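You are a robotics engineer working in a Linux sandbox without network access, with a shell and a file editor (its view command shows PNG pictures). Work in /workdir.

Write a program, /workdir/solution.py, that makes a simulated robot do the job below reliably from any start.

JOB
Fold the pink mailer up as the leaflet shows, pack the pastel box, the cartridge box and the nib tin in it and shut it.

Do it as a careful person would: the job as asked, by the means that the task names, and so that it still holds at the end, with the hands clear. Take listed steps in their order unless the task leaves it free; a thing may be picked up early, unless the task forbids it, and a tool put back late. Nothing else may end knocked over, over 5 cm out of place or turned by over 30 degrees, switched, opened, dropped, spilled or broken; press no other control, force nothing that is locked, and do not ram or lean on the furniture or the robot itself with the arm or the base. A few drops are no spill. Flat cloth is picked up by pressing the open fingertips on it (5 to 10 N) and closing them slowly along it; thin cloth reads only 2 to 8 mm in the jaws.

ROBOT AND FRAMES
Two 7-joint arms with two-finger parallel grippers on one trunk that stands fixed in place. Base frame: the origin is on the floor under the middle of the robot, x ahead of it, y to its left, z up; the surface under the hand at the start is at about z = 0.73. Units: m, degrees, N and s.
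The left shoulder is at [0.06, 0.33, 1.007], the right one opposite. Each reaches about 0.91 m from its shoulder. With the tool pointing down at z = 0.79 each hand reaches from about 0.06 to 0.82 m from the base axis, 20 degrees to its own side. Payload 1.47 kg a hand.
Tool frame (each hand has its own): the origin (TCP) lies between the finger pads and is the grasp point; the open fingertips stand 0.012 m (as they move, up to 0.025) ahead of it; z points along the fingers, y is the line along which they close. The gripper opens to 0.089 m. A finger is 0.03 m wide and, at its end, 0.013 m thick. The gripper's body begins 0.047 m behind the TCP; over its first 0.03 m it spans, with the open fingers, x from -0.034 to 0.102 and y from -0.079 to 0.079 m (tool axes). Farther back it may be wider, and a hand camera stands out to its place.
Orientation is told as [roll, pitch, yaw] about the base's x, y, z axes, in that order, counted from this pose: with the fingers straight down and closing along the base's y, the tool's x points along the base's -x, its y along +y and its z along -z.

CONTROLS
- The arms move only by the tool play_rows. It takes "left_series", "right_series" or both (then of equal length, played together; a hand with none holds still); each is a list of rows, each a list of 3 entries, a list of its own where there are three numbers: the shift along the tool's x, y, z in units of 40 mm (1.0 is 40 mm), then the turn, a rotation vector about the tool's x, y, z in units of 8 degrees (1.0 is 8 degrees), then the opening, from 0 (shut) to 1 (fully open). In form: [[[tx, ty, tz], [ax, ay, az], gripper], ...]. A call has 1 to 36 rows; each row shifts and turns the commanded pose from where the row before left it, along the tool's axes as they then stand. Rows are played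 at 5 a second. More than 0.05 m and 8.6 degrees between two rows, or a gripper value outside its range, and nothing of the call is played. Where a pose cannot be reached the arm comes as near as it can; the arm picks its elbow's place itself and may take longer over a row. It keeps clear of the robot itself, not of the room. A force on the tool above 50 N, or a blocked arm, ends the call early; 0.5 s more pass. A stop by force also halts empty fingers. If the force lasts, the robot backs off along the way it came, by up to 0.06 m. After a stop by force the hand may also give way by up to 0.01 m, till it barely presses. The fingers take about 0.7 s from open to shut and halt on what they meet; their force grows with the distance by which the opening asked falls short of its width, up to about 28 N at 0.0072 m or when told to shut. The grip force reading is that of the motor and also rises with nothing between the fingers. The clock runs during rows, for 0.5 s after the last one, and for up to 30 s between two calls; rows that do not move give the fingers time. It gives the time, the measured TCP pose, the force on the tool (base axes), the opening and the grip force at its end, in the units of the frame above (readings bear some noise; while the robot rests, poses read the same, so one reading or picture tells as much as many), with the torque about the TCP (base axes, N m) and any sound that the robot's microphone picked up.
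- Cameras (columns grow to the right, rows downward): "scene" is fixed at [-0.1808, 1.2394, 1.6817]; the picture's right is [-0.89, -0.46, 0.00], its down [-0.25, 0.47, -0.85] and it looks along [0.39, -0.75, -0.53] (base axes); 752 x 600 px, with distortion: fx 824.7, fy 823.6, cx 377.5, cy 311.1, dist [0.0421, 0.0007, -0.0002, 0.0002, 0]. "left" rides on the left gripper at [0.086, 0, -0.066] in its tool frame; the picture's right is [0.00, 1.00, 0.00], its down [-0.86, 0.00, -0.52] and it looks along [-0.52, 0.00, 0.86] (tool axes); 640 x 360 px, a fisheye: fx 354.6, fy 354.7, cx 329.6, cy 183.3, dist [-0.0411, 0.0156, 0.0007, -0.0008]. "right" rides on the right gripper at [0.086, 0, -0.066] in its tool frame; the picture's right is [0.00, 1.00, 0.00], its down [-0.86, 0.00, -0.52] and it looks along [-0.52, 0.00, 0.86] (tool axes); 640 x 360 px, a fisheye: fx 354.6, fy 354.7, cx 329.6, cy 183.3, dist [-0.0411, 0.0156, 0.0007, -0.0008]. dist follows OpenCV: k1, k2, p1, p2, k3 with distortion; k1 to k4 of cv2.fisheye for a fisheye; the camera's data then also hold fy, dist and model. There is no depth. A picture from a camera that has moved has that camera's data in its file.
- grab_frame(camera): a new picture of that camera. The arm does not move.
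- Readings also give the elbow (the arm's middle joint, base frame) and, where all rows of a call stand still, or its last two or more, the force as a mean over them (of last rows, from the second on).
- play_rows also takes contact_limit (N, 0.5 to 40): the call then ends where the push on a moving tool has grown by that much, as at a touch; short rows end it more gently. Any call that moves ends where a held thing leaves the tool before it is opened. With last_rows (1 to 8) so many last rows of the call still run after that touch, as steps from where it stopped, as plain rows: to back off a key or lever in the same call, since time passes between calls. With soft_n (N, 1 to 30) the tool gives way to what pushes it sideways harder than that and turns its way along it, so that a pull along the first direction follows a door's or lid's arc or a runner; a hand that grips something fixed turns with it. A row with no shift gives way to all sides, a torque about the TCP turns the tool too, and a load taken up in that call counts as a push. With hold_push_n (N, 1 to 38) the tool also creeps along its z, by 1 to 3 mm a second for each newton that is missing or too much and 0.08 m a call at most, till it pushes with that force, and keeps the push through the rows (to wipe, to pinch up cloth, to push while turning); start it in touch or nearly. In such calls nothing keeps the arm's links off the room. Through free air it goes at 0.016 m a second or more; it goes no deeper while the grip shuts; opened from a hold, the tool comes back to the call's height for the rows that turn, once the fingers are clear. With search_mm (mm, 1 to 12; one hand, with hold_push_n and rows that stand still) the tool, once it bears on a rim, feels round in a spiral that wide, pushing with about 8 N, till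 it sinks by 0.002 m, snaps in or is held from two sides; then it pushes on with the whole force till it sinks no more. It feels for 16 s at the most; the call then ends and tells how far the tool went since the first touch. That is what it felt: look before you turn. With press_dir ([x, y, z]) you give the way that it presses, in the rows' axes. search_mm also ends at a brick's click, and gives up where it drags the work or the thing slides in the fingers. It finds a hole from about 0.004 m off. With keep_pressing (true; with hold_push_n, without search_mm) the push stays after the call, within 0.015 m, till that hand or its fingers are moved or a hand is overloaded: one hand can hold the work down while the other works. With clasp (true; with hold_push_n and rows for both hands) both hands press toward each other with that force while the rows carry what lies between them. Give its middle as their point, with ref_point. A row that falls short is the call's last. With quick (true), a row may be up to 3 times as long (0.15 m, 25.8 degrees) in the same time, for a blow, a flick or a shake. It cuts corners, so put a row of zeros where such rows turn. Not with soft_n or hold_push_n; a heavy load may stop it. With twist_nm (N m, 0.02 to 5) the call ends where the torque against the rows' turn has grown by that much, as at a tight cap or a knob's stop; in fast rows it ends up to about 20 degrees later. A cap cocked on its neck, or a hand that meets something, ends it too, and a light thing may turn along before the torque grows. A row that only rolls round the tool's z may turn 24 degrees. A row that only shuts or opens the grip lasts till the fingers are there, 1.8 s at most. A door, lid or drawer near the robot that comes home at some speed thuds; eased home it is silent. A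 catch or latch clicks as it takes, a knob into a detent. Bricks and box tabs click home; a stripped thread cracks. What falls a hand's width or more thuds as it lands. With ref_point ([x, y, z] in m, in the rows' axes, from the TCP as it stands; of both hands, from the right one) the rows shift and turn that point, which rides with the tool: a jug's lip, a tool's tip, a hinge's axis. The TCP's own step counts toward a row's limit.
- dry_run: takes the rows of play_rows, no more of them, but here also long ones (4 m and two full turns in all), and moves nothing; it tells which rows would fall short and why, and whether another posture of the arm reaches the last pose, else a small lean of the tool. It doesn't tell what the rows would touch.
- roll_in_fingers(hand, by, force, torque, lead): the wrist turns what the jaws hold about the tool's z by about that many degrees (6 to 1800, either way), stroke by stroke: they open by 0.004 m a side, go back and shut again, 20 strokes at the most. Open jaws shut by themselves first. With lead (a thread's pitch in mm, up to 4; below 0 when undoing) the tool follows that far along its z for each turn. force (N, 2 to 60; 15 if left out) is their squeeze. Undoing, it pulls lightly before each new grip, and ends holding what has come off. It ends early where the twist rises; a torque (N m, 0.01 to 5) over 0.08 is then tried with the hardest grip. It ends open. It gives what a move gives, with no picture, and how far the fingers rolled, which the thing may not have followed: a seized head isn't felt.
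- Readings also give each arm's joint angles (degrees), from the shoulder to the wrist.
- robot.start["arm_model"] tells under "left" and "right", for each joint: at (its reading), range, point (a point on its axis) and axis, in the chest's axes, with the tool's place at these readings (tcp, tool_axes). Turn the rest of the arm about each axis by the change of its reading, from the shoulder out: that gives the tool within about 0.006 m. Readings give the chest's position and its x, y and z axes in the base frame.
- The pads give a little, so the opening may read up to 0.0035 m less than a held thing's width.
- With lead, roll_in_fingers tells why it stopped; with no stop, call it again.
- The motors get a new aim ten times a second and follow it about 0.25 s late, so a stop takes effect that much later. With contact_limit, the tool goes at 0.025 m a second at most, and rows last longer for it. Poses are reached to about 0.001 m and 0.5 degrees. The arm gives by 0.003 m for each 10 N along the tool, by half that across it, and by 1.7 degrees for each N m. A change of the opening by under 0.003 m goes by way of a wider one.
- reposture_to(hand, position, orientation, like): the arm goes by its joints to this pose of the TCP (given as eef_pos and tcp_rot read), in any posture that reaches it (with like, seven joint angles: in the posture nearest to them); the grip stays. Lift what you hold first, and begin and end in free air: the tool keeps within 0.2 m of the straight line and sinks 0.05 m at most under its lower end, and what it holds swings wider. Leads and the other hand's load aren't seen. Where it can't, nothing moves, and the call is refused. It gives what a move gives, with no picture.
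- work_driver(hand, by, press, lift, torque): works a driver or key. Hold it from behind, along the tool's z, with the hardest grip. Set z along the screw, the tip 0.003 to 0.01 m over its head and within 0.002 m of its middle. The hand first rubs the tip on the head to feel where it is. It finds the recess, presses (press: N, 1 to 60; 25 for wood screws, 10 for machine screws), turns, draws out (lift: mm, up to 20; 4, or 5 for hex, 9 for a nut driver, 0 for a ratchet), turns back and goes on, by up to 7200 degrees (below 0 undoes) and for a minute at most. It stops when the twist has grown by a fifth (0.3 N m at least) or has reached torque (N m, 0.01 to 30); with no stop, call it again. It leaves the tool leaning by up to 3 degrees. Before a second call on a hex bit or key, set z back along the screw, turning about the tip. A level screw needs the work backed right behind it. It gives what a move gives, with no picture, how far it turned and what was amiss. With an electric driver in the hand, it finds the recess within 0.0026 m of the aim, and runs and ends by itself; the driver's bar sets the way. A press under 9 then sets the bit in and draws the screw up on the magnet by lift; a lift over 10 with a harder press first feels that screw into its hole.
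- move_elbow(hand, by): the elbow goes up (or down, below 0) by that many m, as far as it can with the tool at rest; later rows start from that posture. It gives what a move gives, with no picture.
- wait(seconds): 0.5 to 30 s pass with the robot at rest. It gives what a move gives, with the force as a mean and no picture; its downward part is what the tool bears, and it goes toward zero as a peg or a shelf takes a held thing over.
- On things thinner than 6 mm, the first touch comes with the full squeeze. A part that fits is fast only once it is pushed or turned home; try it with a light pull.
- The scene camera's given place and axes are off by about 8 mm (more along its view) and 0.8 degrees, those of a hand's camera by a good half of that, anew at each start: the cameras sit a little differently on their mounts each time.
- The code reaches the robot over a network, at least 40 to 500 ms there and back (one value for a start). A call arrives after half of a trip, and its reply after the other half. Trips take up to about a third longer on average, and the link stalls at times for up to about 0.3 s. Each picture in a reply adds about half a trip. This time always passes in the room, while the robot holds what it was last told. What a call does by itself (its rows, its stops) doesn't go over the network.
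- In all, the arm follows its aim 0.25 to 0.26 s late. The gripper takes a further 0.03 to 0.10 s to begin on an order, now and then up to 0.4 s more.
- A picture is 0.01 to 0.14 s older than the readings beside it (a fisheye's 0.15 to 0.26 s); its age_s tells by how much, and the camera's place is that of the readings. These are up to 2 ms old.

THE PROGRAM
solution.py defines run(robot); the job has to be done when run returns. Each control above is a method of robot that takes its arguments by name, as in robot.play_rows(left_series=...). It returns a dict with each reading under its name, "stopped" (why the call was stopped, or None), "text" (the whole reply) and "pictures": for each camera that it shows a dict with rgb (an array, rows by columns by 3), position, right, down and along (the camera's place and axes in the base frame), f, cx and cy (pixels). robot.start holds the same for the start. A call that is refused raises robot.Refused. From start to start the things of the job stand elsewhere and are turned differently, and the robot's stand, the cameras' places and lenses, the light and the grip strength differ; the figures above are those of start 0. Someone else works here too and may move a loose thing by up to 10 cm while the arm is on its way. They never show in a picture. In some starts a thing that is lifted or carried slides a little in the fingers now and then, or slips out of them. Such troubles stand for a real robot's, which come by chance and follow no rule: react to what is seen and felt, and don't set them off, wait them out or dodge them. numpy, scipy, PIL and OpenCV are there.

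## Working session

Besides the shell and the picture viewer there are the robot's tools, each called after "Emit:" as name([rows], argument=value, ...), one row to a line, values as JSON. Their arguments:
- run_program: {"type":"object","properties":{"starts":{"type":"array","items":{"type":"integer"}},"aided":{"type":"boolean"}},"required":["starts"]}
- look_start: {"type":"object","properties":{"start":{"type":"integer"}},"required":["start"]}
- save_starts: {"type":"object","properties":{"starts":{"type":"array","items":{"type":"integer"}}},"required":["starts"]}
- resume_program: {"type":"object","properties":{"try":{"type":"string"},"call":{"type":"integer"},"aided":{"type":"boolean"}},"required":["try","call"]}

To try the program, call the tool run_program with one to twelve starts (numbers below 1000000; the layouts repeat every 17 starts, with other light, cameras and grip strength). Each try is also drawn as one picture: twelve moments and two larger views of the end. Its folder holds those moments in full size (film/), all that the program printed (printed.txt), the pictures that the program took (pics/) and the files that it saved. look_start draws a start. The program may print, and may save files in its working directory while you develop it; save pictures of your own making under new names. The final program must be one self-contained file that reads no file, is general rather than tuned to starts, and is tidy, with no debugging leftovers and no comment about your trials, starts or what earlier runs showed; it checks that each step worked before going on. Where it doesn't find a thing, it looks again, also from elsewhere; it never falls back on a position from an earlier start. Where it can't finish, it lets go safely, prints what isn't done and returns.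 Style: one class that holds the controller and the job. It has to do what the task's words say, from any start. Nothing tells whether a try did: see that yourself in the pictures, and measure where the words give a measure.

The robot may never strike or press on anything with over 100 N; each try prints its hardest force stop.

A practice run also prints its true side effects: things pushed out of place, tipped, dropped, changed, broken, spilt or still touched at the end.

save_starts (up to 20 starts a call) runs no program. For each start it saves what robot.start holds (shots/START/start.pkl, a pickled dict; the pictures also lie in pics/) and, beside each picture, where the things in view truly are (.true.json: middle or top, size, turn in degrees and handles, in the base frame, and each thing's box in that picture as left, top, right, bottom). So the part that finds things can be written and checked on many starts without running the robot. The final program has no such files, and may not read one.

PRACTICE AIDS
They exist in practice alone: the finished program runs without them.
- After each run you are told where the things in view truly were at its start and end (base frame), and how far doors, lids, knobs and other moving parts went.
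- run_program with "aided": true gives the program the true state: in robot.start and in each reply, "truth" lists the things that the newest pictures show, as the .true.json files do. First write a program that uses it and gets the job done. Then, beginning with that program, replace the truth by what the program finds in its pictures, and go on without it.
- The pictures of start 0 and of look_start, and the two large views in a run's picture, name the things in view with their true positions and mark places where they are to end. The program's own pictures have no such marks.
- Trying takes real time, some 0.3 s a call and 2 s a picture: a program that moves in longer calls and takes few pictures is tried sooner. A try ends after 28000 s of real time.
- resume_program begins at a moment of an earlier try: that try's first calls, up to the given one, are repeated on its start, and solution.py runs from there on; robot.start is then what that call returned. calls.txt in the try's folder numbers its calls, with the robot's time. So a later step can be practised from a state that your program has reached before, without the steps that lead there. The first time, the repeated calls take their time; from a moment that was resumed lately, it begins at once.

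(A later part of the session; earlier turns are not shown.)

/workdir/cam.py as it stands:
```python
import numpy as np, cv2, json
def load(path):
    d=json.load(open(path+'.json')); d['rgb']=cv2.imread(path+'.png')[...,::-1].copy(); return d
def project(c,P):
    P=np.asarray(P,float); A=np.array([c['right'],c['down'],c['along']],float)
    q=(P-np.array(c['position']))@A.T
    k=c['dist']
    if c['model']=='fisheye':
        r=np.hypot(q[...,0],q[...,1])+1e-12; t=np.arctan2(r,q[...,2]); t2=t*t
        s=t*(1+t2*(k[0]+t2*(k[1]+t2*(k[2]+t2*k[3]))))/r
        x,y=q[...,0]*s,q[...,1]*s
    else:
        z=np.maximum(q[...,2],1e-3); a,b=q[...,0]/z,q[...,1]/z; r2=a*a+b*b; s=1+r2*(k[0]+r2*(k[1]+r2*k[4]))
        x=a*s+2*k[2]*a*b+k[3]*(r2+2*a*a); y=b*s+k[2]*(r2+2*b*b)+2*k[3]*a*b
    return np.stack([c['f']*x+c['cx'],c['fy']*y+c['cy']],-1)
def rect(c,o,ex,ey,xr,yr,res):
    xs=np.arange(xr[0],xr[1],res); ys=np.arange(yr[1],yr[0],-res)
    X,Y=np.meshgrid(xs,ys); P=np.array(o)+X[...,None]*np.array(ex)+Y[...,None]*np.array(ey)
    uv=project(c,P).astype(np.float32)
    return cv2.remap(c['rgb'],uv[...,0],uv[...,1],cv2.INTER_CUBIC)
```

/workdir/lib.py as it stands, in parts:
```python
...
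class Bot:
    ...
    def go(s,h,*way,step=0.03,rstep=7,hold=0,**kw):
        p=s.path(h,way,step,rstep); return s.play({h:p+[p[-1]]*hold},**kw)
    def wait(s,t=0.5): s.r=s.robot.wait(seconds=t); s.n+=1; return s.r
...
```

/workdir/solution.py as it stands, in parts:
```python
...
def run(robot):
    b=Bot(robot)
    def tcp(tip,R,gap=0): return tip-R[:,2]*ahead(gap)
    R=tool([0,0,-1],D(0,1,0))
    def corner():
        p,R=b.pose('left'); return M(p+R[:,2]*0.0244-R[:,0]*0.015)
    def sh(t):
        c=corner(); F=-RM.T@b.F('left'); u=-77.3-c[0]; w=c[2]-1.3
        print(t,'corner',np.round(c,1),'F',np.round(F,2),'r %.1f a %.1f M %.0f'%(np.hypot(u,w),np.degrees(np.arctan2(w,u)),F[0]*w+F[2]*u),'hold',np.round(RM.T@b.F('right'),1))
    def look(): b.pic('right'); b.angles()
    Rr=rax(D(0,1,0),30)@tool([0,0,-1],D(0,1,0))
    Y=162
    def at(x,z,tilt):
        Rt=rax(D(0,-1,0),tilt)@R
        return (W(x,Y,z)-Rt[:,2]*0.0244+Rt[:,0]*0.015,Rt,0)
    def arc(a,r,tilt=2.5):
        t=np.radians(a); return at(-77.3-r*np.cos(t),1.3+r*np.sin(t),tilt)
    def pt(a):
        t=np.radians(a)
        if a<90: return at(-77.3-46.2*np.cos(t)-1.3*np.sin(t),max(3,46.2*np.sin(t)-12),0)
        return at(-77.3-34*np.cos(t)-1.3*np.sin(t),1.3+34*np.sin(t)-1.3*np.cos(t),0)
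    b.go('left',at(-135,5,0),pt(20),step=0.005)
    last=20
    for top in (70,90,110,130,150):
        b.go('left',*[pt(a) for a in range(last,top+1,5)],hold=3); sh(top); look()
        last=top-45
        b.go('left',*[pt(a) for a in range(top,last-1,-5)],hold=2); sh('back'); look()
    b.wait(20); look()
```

Emit:
resume_program(try="026_start0", call=21, aided=true)

```text
start 0: the program ran to its end; ended at 118 s after 23 calls; force stops 0; side effects: post box lid is still touched; post box left dust is still touched; picture: runs/027_start0/film.png
truly, at the start (base frame, m): pink mailer middle [0.336, -0.126, 0.731], turned -103.0 degrees; pastel box middle [0.499, 0.161, 0.739], turned -111.0 degrees; pink mailer inside top [0.34, -0.126, 0.733], turned -103.0 degrees; cartridge box middle [0.599, 0.105, 0.738], turned -114.0 degrees; nib tin middle [0.302, 0.188, 0.738], turned -58.0 degrees; pink mailer tuck flap middle [0.553, -0.175, 0.731], turned to -0.0 degrees (shut 90.0, open 0.0); pink mailer lid middle [0.484, -0.159, 0.731], turned to -0.0 degrees (shut 90.0, open 0.0); pink mailer right lid wing middle [0.463, -0.254, 0.731], turned to 0.0 degrees (shut 90.0, open 0.0); pink mailer left lid wing middle [0.506, -0.065, 0.731], turned to 0.0 degrees (shut 90.0, open 0.0); pink mailer back wall middle [0.411, -0.143, 0.731], turned to -0.0 degrees (shut 90.0, open 0.0); mailer leaflet middle [0.752, -0.064, 0.863], turned -92.0 degrees; pink mailer right back ear middle [0.386, -0.246, 0.731], turned to 0.0 degrees (shut 90.0, open 0.0); pink mailer left back ear middle [0.433, -0.039, 0.731], turned to 0.0 degrees (shut 90.0, open 0.0); teal art marker cap middle [0.42, 0.289, 0.74], turned 82.0 degrees; yellow art marker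 cap middle [0.328, 0.286, 0.74], turned 102.0 degrees; pink mailer right outer wall middle [0.31, -0.239, 0.731], turned to -0.0 degrees (shut 90.0, open 0.0)
truly, at the end (base frame, m): pink mailer middle [0.354, -0.115, 0.732], turned -103.0 degrees; pastel box middle [0.499, 0.161, 0.739], turned -111.0 degrees; pink mailer inside top [0.358, -0.116, 0.733], turned -103.0 degrees; cartridge box middle [0.599, 0.105, 0.738], turned -114.0 degrees; nib tin middle [0.302, 0.188, 0.738], turned -58.0 degrees; pink mailer left lid wing middle [0.518, -0.081, 0.75], turned to 107.1 degrees (shut 90.0, open 0.0); pink mailer right lid wing middle [0.479, -0.245, 0.732], turned to 0.3 degrees (shut 90.0, open 0.0); pink mailer lid middle [0.502, -0.151, 0.731], turned to 0.0 degrees (shut 90.0, open 0.0); pink mailer tuck flap middle [0.571, -0.167, 0.732], turned to 0.3 degrees (shut 90.0, open 0.0); pink mailer right back ear middle [0.403, -0.236, 0.732], turned to 0.2 degrees (shut 90.0, open 0.0); pink mailer left back ear middle [0.452, -0.03, 0.732], turned to 0.0 degrees (shut 90.0, open 0.0); pink mailer back wall middle [0.429, -0.133, 0.732], turned to -0.1 degrees (shut 90.0, open 0.0); pink mailer left outer wall middle [0.381, -0.003, 0.732], turned to 0.1 degrees (shut 90.0, open 0.0); pink mailer right outer wall middle [0.327, -0.228, 0.732], turned to 0.0 degrees (shut 90.0, open 0.0); pink mailer left wall top middle [0.388, 0.027, 0.732], turned to -0.0 degrees (shut 90.0, open 0.0); pink mailer right wall top middle [0.32, -0.258, 0.732], turned to -0.0 degrees (shut 90.0, open 0.0)
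truly, parts that move: pink mailer tuck flap turns from 90 (shut) to 0 (open) degrees: -0 at the start, -0 to 0.3 on the way, 0.3 at the end; pink mailer lid turns from 90 (shut) to 0 (open) degrees: -0 at the start, -0 to -0 on the way, 0 at the end; pink mailer right lid wing turns from 90 (shut) to 0 (open) degrees: 0 at the start, 0 to 0.3 on the way, 0.3 at the end; pink mailer left lid wing turns from 90 (shut) to 0 (open) degrees: 0 at the start, -0.1 to 151.4 on the way, 107.1 at the end; pink mailer back wall turns from 90 (shut) to 0 (open) degrees: -0 at the start, -0.1 to -0 on the way, -0.1 at the end; pink mailer right back ear turns from 90 (shut) to 0 (open) degrees: 0 at the start, 0 to 0.2 on the way, 0.2 at the end; pink mailer left back ear turns from 90 (shut) to 0 (open) degrees: 0 at the start, 0 to 0 on the way, 0 at the end; pink mailer right outer wall turns from 90 (shut) to 0 (open) degrees: -0 at the start, -0 to 0.1 on the way, 0 at the end
70 corner [-94.2 160.7  31.1] F [ 1.85 -0.34 -0.65] r 34.2 a 60.5 M 44 hold [ 2.3 -4.8 21. ]
   truth  [0.354, -0.115, 0.732] (-104.0, 0) {'llw': 70}
back corner [-118.8  160.3    5.2] F [-0.06  0.02  0.23] r 41.7 a 5.4 M 9 hold [ 2.8 -5.4 21. ]
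   truth  [0.354, -0.115, 0.732] (-104.0, 0) {'llw': 36}
90 corner [-78.4 161.7  34.5] F [1.46 0.41 0.97] r 33.2 a 88.1 M 50 hold [ 2.7 -5.  21. ]
   truth  [0.354, -0.115, 0.732] (-104.0, 0) {'llw': 90}
back corner [-110.2  161.2   19.3] F [-0.23  0.1   0.25] r 37.5 a 28.7 M 4 hold [ 2.3 -5.2 21. ]
   truth  [0.354, -0.115, 0.732] (-104.0, 0) {'llw': 47}
110 corner [-66.6 161.5  33.3] F [ 0.8   0.46 -0.82] r 33.7 a 108.5 M 34 hold [ 2.6 -5.2 21.2]
   truth  [0.354, -0.115, 0.732] (-104.0, 0) {'llw': 111}
back corner [-98.  160.6  29.7] F [0.17 0.32 0.07] r 35.1 a 54.0 M 6 hold [ 2.3 -5.  20.5]
   truth  [0.354, -0.115, 0.732] (-104.0, 0) {'llw': 65}
130 corner [-55.8 160.5  27.4] F [ 1.83 -0.37 -0.24] r 33.8 a 129.4 M 53 hold [ 2.2 -5.2 21. ]
   truth  [0.354, -0.115, 0.732] (-104.0, 0) {'llw': 132}
back corner [-80.7 160.7  32.2] F [ 0.32 -0.08  0.07] r 31.1 a 83.7 M 10 hold [ 2.2 -4.9 21.1]
   truth  [0.354, -0.115, 0.732] (-104.0, 0) {'llw': 88}
150 corner [-48.2 160.9  18.8] F [ 0.99 -0.08 -0.77] r 33.9 a 149.0 M 40 hold [ 2.  -4.8 20.8]
   truth  [0.354, -0.115, 0.732] (-103.0, 0) {'llw': 151}
back corner [-69.2 159.2  33.8] F [ 0.76  0.37 -0.27] r 33.5 a 104.0 M 27 hold [ 2.9 -4.8 21.1]
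   truth  [0.354, -0.115, 0.732] (-103.0, 0) {'llw': 107}
   truth  [0.354, -0.115, 0.732] (-103.0, 0) {'llw': 107}
```

```bash
cd /workdir; tail -1 runs/027_start0/calls.txt; python3 - <<'EOF'
s=open('solution.py').read()
s=s[:s.index("    b.go('left',at(-135,5,0),pt(20)")]
s+='''    def to(a0,a1): b.go('left',*[pt(a) for a in np.linspace(a0,a1,int(abs(a1-a0)/7)+2)],hold=2)
    to(105,55); sh('free'); look()
    to(55,150); b.wait(25); sh('dwell'); to(150,55); look()
    for i in range(3): to(55,150); to(150,70)
    to(70,55); look()
    to(55,172); sh(172); look(); to(172,60); look(); b.wait(25); look()
'''
open('solution.py','w').write(s)
EOF
```

```text
44 117.8 s grab_frame
```

Emit:
resume_program(try="027_start0", call=42, aided=true)

```text
start 0: the program ran to its end; ended at 200 s after 20 calls; force stops 0; side effects: post box lid is still touched; picture: runs/028_start0/film.png
truly, at the start (base frame, m): pink mailer middle [0.336, -0.126, 0.731], turned -103.0 degrees; pastel box middle [0.499, 0.161, 0.739], turned -111.0 degrees; pink mailer inside top [0.34, -0.126, 0.733], turned -103.0 degrees; cartridge box middle [0.599, 0.105, 0.738], turned -114.0 degrees; nib tin middle [0.302, 0.188, 0.738], turned -58.0 degrees; pink mailer tuck flap middle [0.553, -0.175, 0.731], turned to -0.0 degrees (shut 90.0, open 0.0); pink mailer lid middle [0.484, -0.159, 0.731], turned to -0.0 degrees (shut 90.0, open 0.0); pink mailer right lid wing middle [0.463, -0.254, 0.731], turned to 0.0 degrees (shut 90.0, open 0.0); pink mailer left lid wing middle [0.506, -0.065, 0.731], turned to 0.0 degrees (shut 90.0, open 0.0); pink mailer back wall middle [0.411, -0.143, 0.731], turned to -0.0 degrees (shut 90.0, open 0.0); mailer leaflet middle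 [0.752, -0.064, 0.863], turned -92.0 degrees; pink mailer right back ear middle [0.386, -0.246, 0.731], turned to 0.0 degrees (shut 90.0, open 0.0); pink mailer left back ear middle [0.433, -0.039, 0.731], turned to 0.0 degrees (shut 90.0, open 0.0); teal art marker cap middle [0.42, 0.289, 0.74], turned 82.0 degrees; yellow art marker cap middle [0.328, 0.286, 0.74], turned 102.0 degrees; pink mailer right outer wall middle [0.31, -0.239, 0.731], turned to -0.0 degrees (shut 90.0, open 0.0)
truly, at the end (base frame, m): pink mailer middle [0.355, -0.116, 0.732], turned -103.0 degrees; pastel box middle [0.499, 0.161, 0.739], turned -111.0 degrees; pink mailer inside top [0.359, -0.117, 0.733], turned -103.0 degrees; cartridge box middle [0.599, 0.105, 0.738], turned -114.0 degrees; nib tin middle [0.302, 0.188, 0.738], turned -58.0 degrees; pink mailer right lid wing middle [0.48, -0.245, 0.732], turned to 0.3 degrees (shut 90.0, open 0.0); pink mailer left lid wing middle [0.519, -0.078, 0.751], turned to 97.8 degrees (shut 90.0, open 0.0); pink mailer lid middle [0.502, -0.151, 0.731], turned to 0.0 degrees (shut 90.0, open 0.0); pink mailer tuck flap middle [0.571, -0.167, 0.732], turned to 0.3 degrees (shut 90.0, open 0.0); pink mailer left back ear middle [0.452, -0.03, 0.732], turned to 0.0 degrees (shut 90.0, open 0.0); pink mailer right back ear middle [0.403, -0.236, 0.732], turned to 0.2 degrees (shut 90.0, open 0.0); pink mailer back wall middle [0.429, -0.133, 0.732], turned to -0.1 degrees (shut 90.0, open 0.0); pink mailer left outer wall middle [0.382, -0.003, 0.732], turned to 0.0 degrees (shut 90.0, open 0.0); pink mailer left wall top middle [0.389, 0.027, 0.732], turned to -0.0 degrees (shut 90.0, open 0.0); pink mailer right outer wall middle [0.328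, -0.228, 0.732], turned to 0.0 degrees (shut 90.0, open 0.0); pink mailer left inner wall middle [0.396, 0.056, 0.732], turned to -0.0 degrees (shut 90.0, open 0.0)
truly, parts that move: pink mailer tuck flap turns from 90 (shut) to 0 (open) degrees: -0 at the start, -0 to 0.3 on the way, 0.3 at the end; pink mailer lid turns from 90 (shut) to 0 (open) degrees: -0 at the start, -0 to -0 on the way, 0 at the end; pink mailer right lid wing turns from 90 (shut) to 0 (open) degrees: 0 at the start, 0 to 0.3 on the way, 0.3 at the end; pink mailer left lid wing turns from 90 (shut) to 0 (open) degrees: 0 at the start, 0 to 172 on the way, 97.8 at the end; pink mailer back wall turns from 90 (shut) to 0 (open) degrees: -0 at the start, -0.1 to -0 on the way, -0.1 at the end; pink mailer right back ear turns from 90 (shut) to 0 (open) degrees: 0 at the start, 0 to 0.2 on the way, 0.2 at the end; pink mailer left back ear turns from 90 (shut) to 0 (open) degrees: 0 at the start, 0 to 0 on the way, 0 at the end; pink mailer right outer wall turns from 90 (shut) to 0 (open) degrees: -0 at the start, -0 to 0.1 on the way, 0 at the end
free corner [-105.   164.4   25.9] F [-0.27 -0.06  0.14] r 37.0 a 41.6 M -3 hold [ 1.9 -4.8 20.7]
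   truth  [0.354, -0.115, 0.732] (-103.0, 0) {'llw': 84}
dwell corner [-49.  164.   20.6] F [ 0.31 -0.03 -1.1 ] r 34.3 a 145.7 M 37 hold [ 1.3 -3.8 20.1]
   truth  [0.354, -0.115, 0.732] (-103.0, 0) {'llw': 88}
   truth  [0.355, -0.116, 0.732] (-103.0, 0) {'llw': 89}
172 corner [-44.  164.3   7.6] F [ 0.61  0.64 -2.63] r 33.9 a 169.4 M 91 hold [ 0.6 -2.4 19.7]
   truth  [0.355, -0.116, 0.732] (-103.0, 0) {'llw': 172}
   truth  [0.355, -0.116, 0.732] (-103.0, 0) {'llw': 98}
   truth  [0.355, -0.116, 0.732] (-103.0, 0) {'llw': 98}
```

```bash
cd /workdir; tail -1 runs/028_start0/calls.txt; python3 - <<'EOF'
s=open('solution.py').read()
s=s[:s.index("    to(105,55); sh('free')")]
s+='''    def back(a):
        t=np.radians(a); return at(-77.3-38*np.cos(t)+1.3*np.sin(t)-30,1.3+38*np.sin(t)+1.3*np.cos(t),0)
    def tb(a0,a1): b.go('left',*[back(a) for a in np.linspace(a0,a1,int(abs(a1-a0)/7)+2)],hold=2)
    b.go('left',at(-110,60,0),at(-30,60,0),back(110),step=0.01)
    tb(110,50); look(); tb(50,105); look()
    tb(105,3); look(); tb(3,100); look()
    b.go('left',at(-40,60,0),at(-130,60,0),at(-130,8,0),step=0.01)
    to(20,90); sh(90); to(90,25); look()
    to(25,110); sh(110); to(110,90); b.go('left',(None,),hold=4); sh(90); to(90,25); look()
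'''
open('solution.py','w').write(s)
EOF
```

```text
62 199.2 s grab_frame
```

Emit:
resume_program(try="028_start0", call=60, aided=true)

```text
start 0: the program ran to its end; ended at 218 s after 18 calls; force stops 0; side effects: post box lid is still touched; picture: runs/029_start0/film.png
truly, at the start (base frame, m): pink mailer middle [0.336, -0.126, 0.731], turned -103.0 degrees; pastel box middle [0.499, 0.161, 0.739], turned -111.0 degrees; pink mailer inside top [0.34, -0.126, 0.733], turned -103.0 degrees; cartridge box middle [0.599, 0.105, 0.738], turned -114.0 degrees; nib tin middle [0.302, 0.188, 0.738], turned -58.0 degrees; pink mailer tuck flap middle [0.553, -0.175, 0.731], turned to -0.0 degrees (shut 90.0, open 0.0); pink mailer lid middle [0.484, -0.159, 0.731], turned to -0.0 degrees (shut 90.0, open 0.0); pink mailer right lid wing middle [0.463, -0.254, 0.731], turned to 0.0 degrees (shut 90.0, open 0.0); pink mailer left lid wing middle [0.506, -0.065, 0.731], turned to 0.0 degrees (shut 90.0, open 0.0); pink mailer back wall middle [0.411, -0.143, 0.731], turned to -0.0 degrees (shut 90.0, open 0.0); mailer leaflet middle [0.752, -0.064, 0.863], turned -92.0 degrees; pink mailer right back ear middle [0.386, -0.246, 0.731], turned to 0.0 degrees (shut 90.0, open 0.0); pink mailer left back ear middle [0.433, -0.039, 0.731], turned to 0.0 degrees (shut 90.0, open 0.0); teal art marker cap middle [0.42, 0.289, 0.74], turned 82.0 degrees; yellow art marker cap middle [0.328, 0.286, 0.74], turned 102.0 degrees; pink mailer right outer wall middle [0.31, -0.239, 0.731], turned to -0.0 degrees (shut 90.0, open 0.0)
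truly, at the end (base frame, m): pink mailer middle [0.355, -0.116, 0.732], turned -103.0 degrees; pastel box middle [0.499, 0.161, 0.739], turned -111.0 degrees; pink mailer inside top [0.359, -0.117, 0.733], turned -103.0 degrees; cartridge box middle [0.599, 0.105, 0.738], turned -114.0 degrees; nib tin middle [0.302, 0.188, 0.738], turned -58.0 degrees; pink mailer right lid wing middle [0.48, -0.245, 0.732], turned to 0.3 degrees (shut 90.0, open 0.0); pink mailer left lid wing middle [0.52, -0.078, 0.751], turned to 96.9 degrees (shut 90.0, open 0.0); pink mailer lid middle [0.502, -0.151, 0.731], turned to 0.0 degrees (shut 90.0, open 0.0); pink mailer tuck flap middle [0.571, -0.167, 0.732], turned to 0.3 degrees (shut 90.0, open 0.0); pink mailer left back ear middle [0.452, -0.03, 0.732], turned to 0.1 degrees (shut 90.0, open 0.0); pink mailer right back ear middle [0.403, -0.236, 0.732], turned to 0.2 degrees (shut 90.0, open 0.0); pink mailer back wall middle [0.429, -0.133, 0.732], turned to -0.1 degrees (shut 90.0, open 0.0); pink mailer left wall top middle [0.389, 0.027, 0.732], turned to -0.0 degrees (shut 90.0, open 0.0); pink mailer left outer wall middle [0.382, -0.003, 0.732], turned to 0.0 degrees (shut 90.0, open 0.0); pink mailer left inner wall middle [0.396, 0.056, 0.732], turned to -0.0 degrees (shut 90.0, open 0.0); pink mailer right outer wall middle [0.328, -0.229, 0.732], turned to 0.0 degrees (shut 90.0, open 0.0)
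truly, parts that move: pink mailer tuck flap turns from 90 (shut) to 0 (open) degrees: -0 at the start, -0 to 0.3 on the way, 0.3 at the end; pink mailer lid turns from 90 (shut) to 0 (open) degrees: -0 at the start, -0 to -0 on the way, 0 at the end; pink mailer right lid wing turns from 90 (shut) to 0 (open) degrees: 0 at the start, 0 to 0.3 on the way, 0.3 at the end; pink mailer left lid wing turns from 90 (shut) to 0 (open) degrees: 0 at the start, 0 to 170.6 on the way, 96.9 at the end; pink mailer back wall turns from 90 (shut) to 0 (open) degrees: -0 at the start, -0.1 to -0 on the way, -0.1 at the end; pink mailer right back ear turns from 90 (shut) to 0 (open) degrees: 0 at the start, 0 to 0.2 on the way, 0.2 at the end; pink mailer left back ear turns from 90 (shut) to 0 (open) degrees: 0 at the start, 0 to 0.1 on the way, 0.1 at the end; pink mailer right outer wall turns from 90 (shut) to 0 (open) degrees: -0 at the start, -0 to -0 on the way, 0 at the end
   truth  [0.355, -0.116, 0.732] (-103.0, 0) {'llw': 77}
   truth  [0.355, -0.116, 0.732] (-103.0, 0) {'llw': 77}
   truth  [0.355, -0.116, 0.732] (-103.0, 0) {'llw': 77}
   truth  [0.355, -0.116, 0.732] (-103.0, 0) {'llw': 77}
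90 corner [-79.8 161.6  36.2] F [-0.18 -0.3  -0.27] r 35.0 a 85.8 M -7 hold [ 0.3 -2.2 19.3]
   truth  [0.355, -0.116, 0.732] (-103.0, 0) {'llw': 92}
110 corner [-68.2 161.2  34.4] F [ 0.11 -0.22 -0.27] r 34.3 a 105.3 M 6 hold [ 0.  -2.1 19.4]
90 corner [-80.4 161.1  35.5] F [ 0.26 -0.12  0.11] r 34.4 a 84.7 M 9 hold [ 0.5 -2.3 19.3]
   truth  [0.355, -0.116, 0.732] (-103.0, 0) {'llw': 97}
```

```bash
cd /workdir; python3 - <<'EOF'
s=open('solution.py').read()
s=s.replace("1.3*np.sin(t)-30,","1.3*np.sin(t)+30,").replace("at(-110,60,0),at(-30,60,0),back(110)","at(-110,60,0),at(-20,60,0),at(-20,40,0),back(110)")
s=s[:s.index("    tb(110,50)")]
s+='''    tb(110,50); look(); tb(50,105); look()
    tb(105,3); look(); tb(3,100); look()
    tb(100,3); b.wait(25); tb(3,100); look()
    b.go('left',at(-40,60,0),at(-130,60,0),at(-130,8,0),step=0.01)
    to(20,90); sh(90); to(90,25); look()
    to(25,115); sh(115); to(115,25); look()
'''
open('solution.py','w').write(s)
EOF
```

```text
(no output)
```

Emit:
resume_program(try="028_start0", call=60, aided=true)

```text
start 0: the program ran to its end; ended at 249 s after 20 calls; force stops 0; side effects: post box lid is still touched; picture: runs/030_start0/film.png
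truly, at the start (base frame, m): pink mailer middle [0.336, -0.126, 0.731], turned -103.0 degrees; pastel box middle [0.499, 0.161, 0.739], turned -111.0 degrees; pink mailer inside top [0.34, -0.126, 0.733], turned -103.0 degrees; cartridge box middle [0.599, 0.105, 0.738], turned -114.0 degrees; nib tin middle [0.302, 0.188, 0.738], turned -58.0 degrees; pink mailer tuck flap middle [0.553, -0.175, 0.731], turned to -0.0 degrees (shut 90.0, open 0.0); pink mailer lid middle [0.484, -0.159, 0.731], turned to -0.0 degrees (shut 90.0, open 0.0); pink mailer right lid wing middle [0.463, -0.254, 0.731], turned to 0.0 degrees (shut 90.0, open 0.0); pink mailer left lid wing middle [0.506, -0.065, 0.731], turned to 0.0 degrees (shut 90.0, open 0.0); pink mailer back wall middle [0.411, -0.143, 0.731], turned to -0.0 degrees (shut 90.0, open 0.0); mailer leaflet middle [0.752, -0.064, 0.863], turned -92.0 degrees; pink mailer right back ear middle [0.386, -0.246, 0.731], turned to 0.0 degrees (shut 90.0, open 0.0); pink mailer left back ear middle [0.433, -0.039, 0.731], turned to 0.0 degrees (shut 90.0, open 0.0); teal art marker cap middle [0.42, 0.289, 0.74], turned 82.0 degrees; yellow art marker cap middle [0.328, 0.286, 0.74], turned 102.0 degrees; pink mailer right outer wall middle [0.31, -0.239, 0.731], turned to -0.0 degrees (shut 90.0, open 0.0)
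truly, at the end (base frame, m): pink mailer middle [0.355, -0.116, 0.732], turned -103.0 degrees; pastel box middle [0.499, 0.161, 0.739], turned -111.0 degrees; pink mailer inside top [0.359, -0.117, 0.733], turned -103.0 degrees; cartridge box middle [0.599, 0.105, 0.738], turned -114.0 degrees; nib tin middle [0.302, 0.188, 0.738], turned -58.0 degrees; pink mailer right lid wing middle [0.48, -0.245, 0.732], turned to 0.4 degrees (shut 90.0, open 0.0); pink mailer left lid wing middle [0.523, -0.062, 0.746], turned to 46.9 degrees (shut 90.0, open 0.0); pink mailer lid middle [0.502, -0.15, 0.731], turned to 0.0 degrees (shut 90.0, open 0.0); pink mailer tuck flap middle [0.572, -0.167, 0.732], turned to 0.4 degrees (shut 90.0, open 0.0); pink mailer left back ear middle [0.452, -0.03, 0.732], turned to 0.0 degrees (shut 90.0, open 0.0); pink mailer right back ear middle [0.404, -0.236, 0.732], turned to 0.3 degrees (shut 90.0, open 0.0); pink mailer back wall middle [0.43, -0.133, 0.732], turned to -0.1 degrees (shut 90.0, open 0.0); pink mailer left wall top middle [0.389, 0.027, 0.732], turned to -0.0 degrees (shut 90.0, open 0.0); pink mailer left outer wall middle [0.382, -0.003, 0.732], turned to -0.0 degrees (shut 90.0, open 0.0); pink mailer left inner wall middle [0.396, 0.056, 0.732], turned to -0.0 degrees (shut 90.0, open 0.0); pink mailer right outer wall middle [0.328, -0.229, 0.732], turned to 0.0 degrees (shut 90.0, open 0.0)
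truly, parts that move: pink mailer tuck flap turns from 90 (shut) to 0 (open) degrees: -0 at the start, -0 to 0.4 on the way, 0.4 at the end; pink mailer lid turns from 90 (shut) to 0 (open) degrees: -0 at the start, -0 to -0 on the way, 0 at the end; pink mailer right lid wing turns from 90 (shut) to 0 (open) degrees: 0 at the start, 0 to 0.4 on the way, 0.4 at the end; pink mailer left lid wing turns from 90 (shut) to 0 (open) degrees: 0 at the start, 0 to 111.9 on the way, 46.9 at the end; pink mailer back wall turns from 90 (shut) to 0 (open) degrees: -0 at the start, -0.1 to -0 on the way, -0.1 at the end; pink mailer right back ear turns from 90 (shut) to 0 (open) degrees: 0 at the start, 0 to 0.3 on the way, 0.3 at the end; pink mailer left back ear turns from 90 (shut) to 0 (open) degrees: 0 at the start, 0 to 0 on the way, 0 at the end; pink mailer right outer wall turns from 90 (shut) to 0 (open) degrees: -0 at the start, -0 to 0.1 on the way, 0 at the end
   truth  [0.355, -0.116, 0.732] (-103.0, 0) {'llw': 49}
   truth  [0.355, -0.116, 0.732] (-103.0, 0) {'llw': 76}
   truth  [0.355, -0.116, 0.732] (-103.0, 0) {'llw': 3}
   truth  [0.355, -0.116, 0.732] (-103.0, 0) {'llw': 32}
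   truth  [0.355, -0.116, 0.732] (-103.0, 0) {'llw': 27}
90 corner [-79.5 161.7  34.9] F [ 0.53  0.36 -0.02] r 33.6 a 86.3 M 18 hold [ 0.4 -1.2 18.8]
   truth  [0.355, -0.116, 0.732] (-103.0, 0) {'llw': 47}
115 corner [-66.9 161.1  32.4] F [ 0.69 -0.22 -0.93] r 32.8 a 108.5 M 31 hold [ 0.4 -1.2 19.1]
   truth  [0.355, -0.116, 0.732] (-103.0, 0) {'llw': 47}
```

```bash
cd /workdir; python3 - <<'EOF'
import pickle,json,numpy as np,glob
np.set_printoptions(precision=3,suppress=True,linewidth=200)
s=pickle.load(open('shots/0/start.pkl','rb'))
print(s.keys())
for h in ('left','right'):
    m=s['arm_model'][h]; print(h,[k for k in m])
    for k,v in m.items():
        if isinstance(v,list) and isinstance(v[0],dict):
            for j in v: print('  ',j)
        else: print(k,v)
for i in range(17):
    T={}
    for f in glob.glob(f'shots/{i}/pics/*.true.json'):
        d=json.load(open(f))
        for t in (d if isinstance(d,list) else d.get('things',d)): T[t['name']]=t
    def g(n): 
        t=T.get(n); return '(%.2f,%.2f,%d)'%(t['centre'][0],t['centre'][1],t['yaw']) if t else '-'
    print(i,'M',g('pink mailer'),'L',g('mailer leaflet'),'P',g('pastel box'),'C',g('cartridge box'),'N',g('nib tin'),[(n[:14],t['centre'][:2]) for n,t in T.items() if not n.startswith('pink') and n not in('mailer leaflet','pastel box','cartridge box','nib tin')][:3])
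EOF
```

```text
dict_keys(['stopped', 'text', 'time', 'left_eef_pos', 'left_tcp_rot', 'left_contact_force', 'left_moment', 'left_finger_gap', 'left_finger_force', 'left_joint angles', 'left_elbow', 'right_eef_pos', 'right_tcp_rot', 'right_contact_force', 'right_moment', 'right_finger_gap', 'right_finger_force', 'right_joint angles', 'right_elbow', 'chest position', 'chest axes', 'pictures', 'arm_model'])
left ['at', 'range', 'point', 'axis', 'slides', 'tcp', 'tool_axes']
at [38.93, -18.18, -15.18, 122.02, -4.84, 75.62, -154.29]
range [[-175.0, 175.0], [-116.0, 118.0], [-175.0, 175.0], [-3.0, 181.0], [-175.0, 175.0], [-95.0, 178.0], [-175.0, 175.0]]
point [[0.06, 0.33, 0.0], [0.06, 0.33, 0.0], [-0.0111, 0.3874, 0.2784], [0.035, 0.3679, 0.2942], [0.3541, 0.2217, 0.2839], [0.3541, 0.2217, 0.2839], [0.4226, 0.1888, 0.1869]]
axis [[0.0, 0.0, -1.0], [0.6284, 0.7779, 0.0], [0.2427, -0.1961, -0.9501], [0.4129, 0.9071, -0.0817], [-0.873, 0.4198, 0.2484], [0.4334, 0.9012, 0.0], [0.0, 0.0, 1.0]]
slides [False, False, False, False, False, False, False]
tcp [0.4226, 0.1888, 0.0371]
tool_axes [[-1.0, -0.0005, 0.0], [-0.0005, 1.0, 0.0], [0.0, 0.0, -1.0]]
right ['at', 'range', 'point', 'axis', 'slides', 'tcp', 'tool_axes']
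at [-55.76, 38.84, 91.74, 106.83, -39.85, 78.05, -133.76]
range [[-175.0, 175.0], [-116.0, 118.0], [-175.0, 175.0], [-3.0, 181.0], [-175.0, 175.0], [-95.0, 178.0], [-175.0, 175.0]]
point [[0.06, -0.33, 0.0], [0.06, -0.33, 0.0], [0.1634, -0.4819, 0.2282], [0.2061, -0.4513, 0.2292], [0.482, -0.2346, 0.2165], [0.482, -0.2346, 0.2165], [0.5345, -0.1797, 0.1194]]
axis [[0.0, 0.0, 1.0], [0.8267, 0.5626, 0.0], [0.3528, -0.5184, 0.7789], [-0.4632, 0.6266, 0.6268], [0.6761, 0.7071, -0.2072], [-0.7228, 0.6911, 0.0], [-0.0001, -0.0001, -1.0]]
slides [False, False, False, False, False, False, False]
tcp [0.5345, -0.1797, -0.0304]
tool_axes [[-1.0, -0.0008, 0.0001], [-0.0008, 1.0, -0.0001], [-0.0001, -0.0001, -1.0]]
0 M (0.34,-0.13,-103) L (0.75,-0.06,-92) P (0.50,0.16,-111) C (0.60,0.10,-114) N (0.30,0.19,-58) [('teal art marke', [0.42, 0.289]), ('yellow art mar', [0.328, 0.286])]
1 M (0.64,-0.34,-170) L - P (0.45,0.01,169) C (0.75,-0.04,-73) N (0.59,-0.02,-21) [('yellow art mar', [0.478, 0.136]), ('blue art marke', [0.457, 0.186]), ('teal art marke', [0.57, 0.139])]
2 M (0.59,-0.08,137) L - P (0.47,0.21,110) C (0.80,0.19,98) N (0.59,0.15,88) []
3 M (0.59,-0.10,139) L - P (0.47,0.10,-73) C (0.67,-0.00,89) N (0.61,0.15,45) [('yellow art mar', [0.428, 0.186]), ('blue art marke', [0.407, 0.236]), ('teal art marke', [0.52, 0.189])]
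4 M (0.54,-0.14,-76) L - P (0.48,0.16,63) C (0.62,0.08,-16) N (0.73,0.05,-31) [('yellow art mar', [0.478, 0.236]), ('blue art marke', [0.457, 0.286]), ('teal art marke', [0.57, 0.239])]
5 M (0.64,-0.21,-112) L - P (0.52,0.04,146) C (0.69,0.16,72) N (0.61,0.04,89) [('yellow art mar', [0.528, 0.236]), ('blue art marke', [0.507, 0.286]), ('red art marker', [0.517, 0.347])]
6 M (0.61,-0.08,153) L - P (0.48,0.11,-24) C (0.74,0.17,-146) N (0.59,0.11,103) [('yellow art mar', [0.429, 0.235]), ('blue art marke', [0.407, 0.286]), ('teal art marke', [0.52, 0.239])]
7 M (0.44,-0.10,153) L - P (0.57,0.24,-79) C (0.63,0.06,164) N (0.42,0.17,-126) [('teal art marke', [0.47, 0.289]), ('orange art mar', [0.486, 0.341]), ('yellow art mar', [0.378, 0.286])]
8 M (0.35,-0.04,-135) L - P (0.28,0.11,154) C (0.43,0.19,19) N (0.57,0.10,36) [('teal art marke', [0.42, 0.339])]
9 M (0.51,-0.27,-62) L - P (0.49,0.06,-98) C (0.72,0.03,-136) N (0.57,0.03,-179) []
10 M (0.56,-0.24,-81) L - P (0.43,-0.07,110) C (0.49,0.03,105) N (0.60,0.03,0) [('yellow art mar', [0.478, 0.136]), ('blue art marke', [0.457, 0.186]), ('teal art marke', [0.57, 0.139])]
11 M (0.56,-0.28,-150) L - P (0.51,0.04,-164) C (0.52,-0.09,-128) N (0.68,0.14,74) [('album spacer', [0.564, -0.545]), ('spacer rest', [0.498, -0.545])]
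12 M (0.45,-0.26,-102) L - P (0.57,0.02,-86) C (0.66,-0.07,124) N (0.65,0.11,-45) [('yellow art mar', [0.429, 0.135]), ('teal art marke', [0.52, 0.139]), ('blue art marke', [0.407, 0.186])]
13 M (0.56,-0.29,-166) L - P (0.41,-0.02,-45) C (0.72,0.02,-134) N (0.53,0.04,-84) [('yellow art mar', [0.428, 0.186]), ('teal art marke', [0.52, 0.189])]
14 M (0.47,-0.26,-63) L - P (0.48,0.06,-98) C (0.57,-0.01,43) N (0.67,-0.02,-162) [('yellow art mar', [0.428, 0.186])]
15 M (0.47,-0.13,-18) L - P (0.41,0.25,125) C (0.41,0.16,-15) N (0.53,0.14,-148) []
16 M (0.56,-0.18,45) L - P (0.33,0.12,135) C (0.32,-0.17,38) N (0.51,0.17,154) [('teal art marke', [0.42, 0.239]), ('yellow art mar', [0.328, 0.236]), ('orange art mar', [0.436, 0.291])]
```

```bash
cd /workdir; python3 - <<'EOF'
from cam import *
import numpy as np,cv2
o=[]
for i in range(17):
    ims=[]
    for n in ('scene','left','right'):
        c=load(f'shots/{i}/pics/000_{n}')
        im=rect(c,(0,0,0.73),(0,-1,0),(1,0,0),(-0.6,0.75),(0.1,1.0),0.003)
        ims.append(im)
    im=ims[0].copy()
    for k in ims[1:]:
        m=k.sum(2)>0; m&=~(k.max(2)<45)
        im[m]=k[m]
    im=np.ascontiguousarray(im[...,::-1])
    for x in np.arange(0.2,1.0,0.2): cv2.line(im,(0,int((1-x)/0.003)),(450,int((1-x)/0.003)),(0,255,0),1)
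    for y in np.arange(-0.6,0.61,0.2): cv2.line(im,(int((0.6-y)/0.003),0),(int((0.6-y)/0.003),300),(0,255,255) if abs(y)<.01 else (0,160,0),1)
    cv2.putText(im,str(i),(4,20),0,0.7,(0,255,255),2); o.append(im[:300,:450])
o+= [o[0]*0]*3
cv2.imwrite('v/b.png',np.vstack([np.hstack(o[i:i+4]) for i in range(0,20,4)]))
EOF
```

```text
(no output)
```

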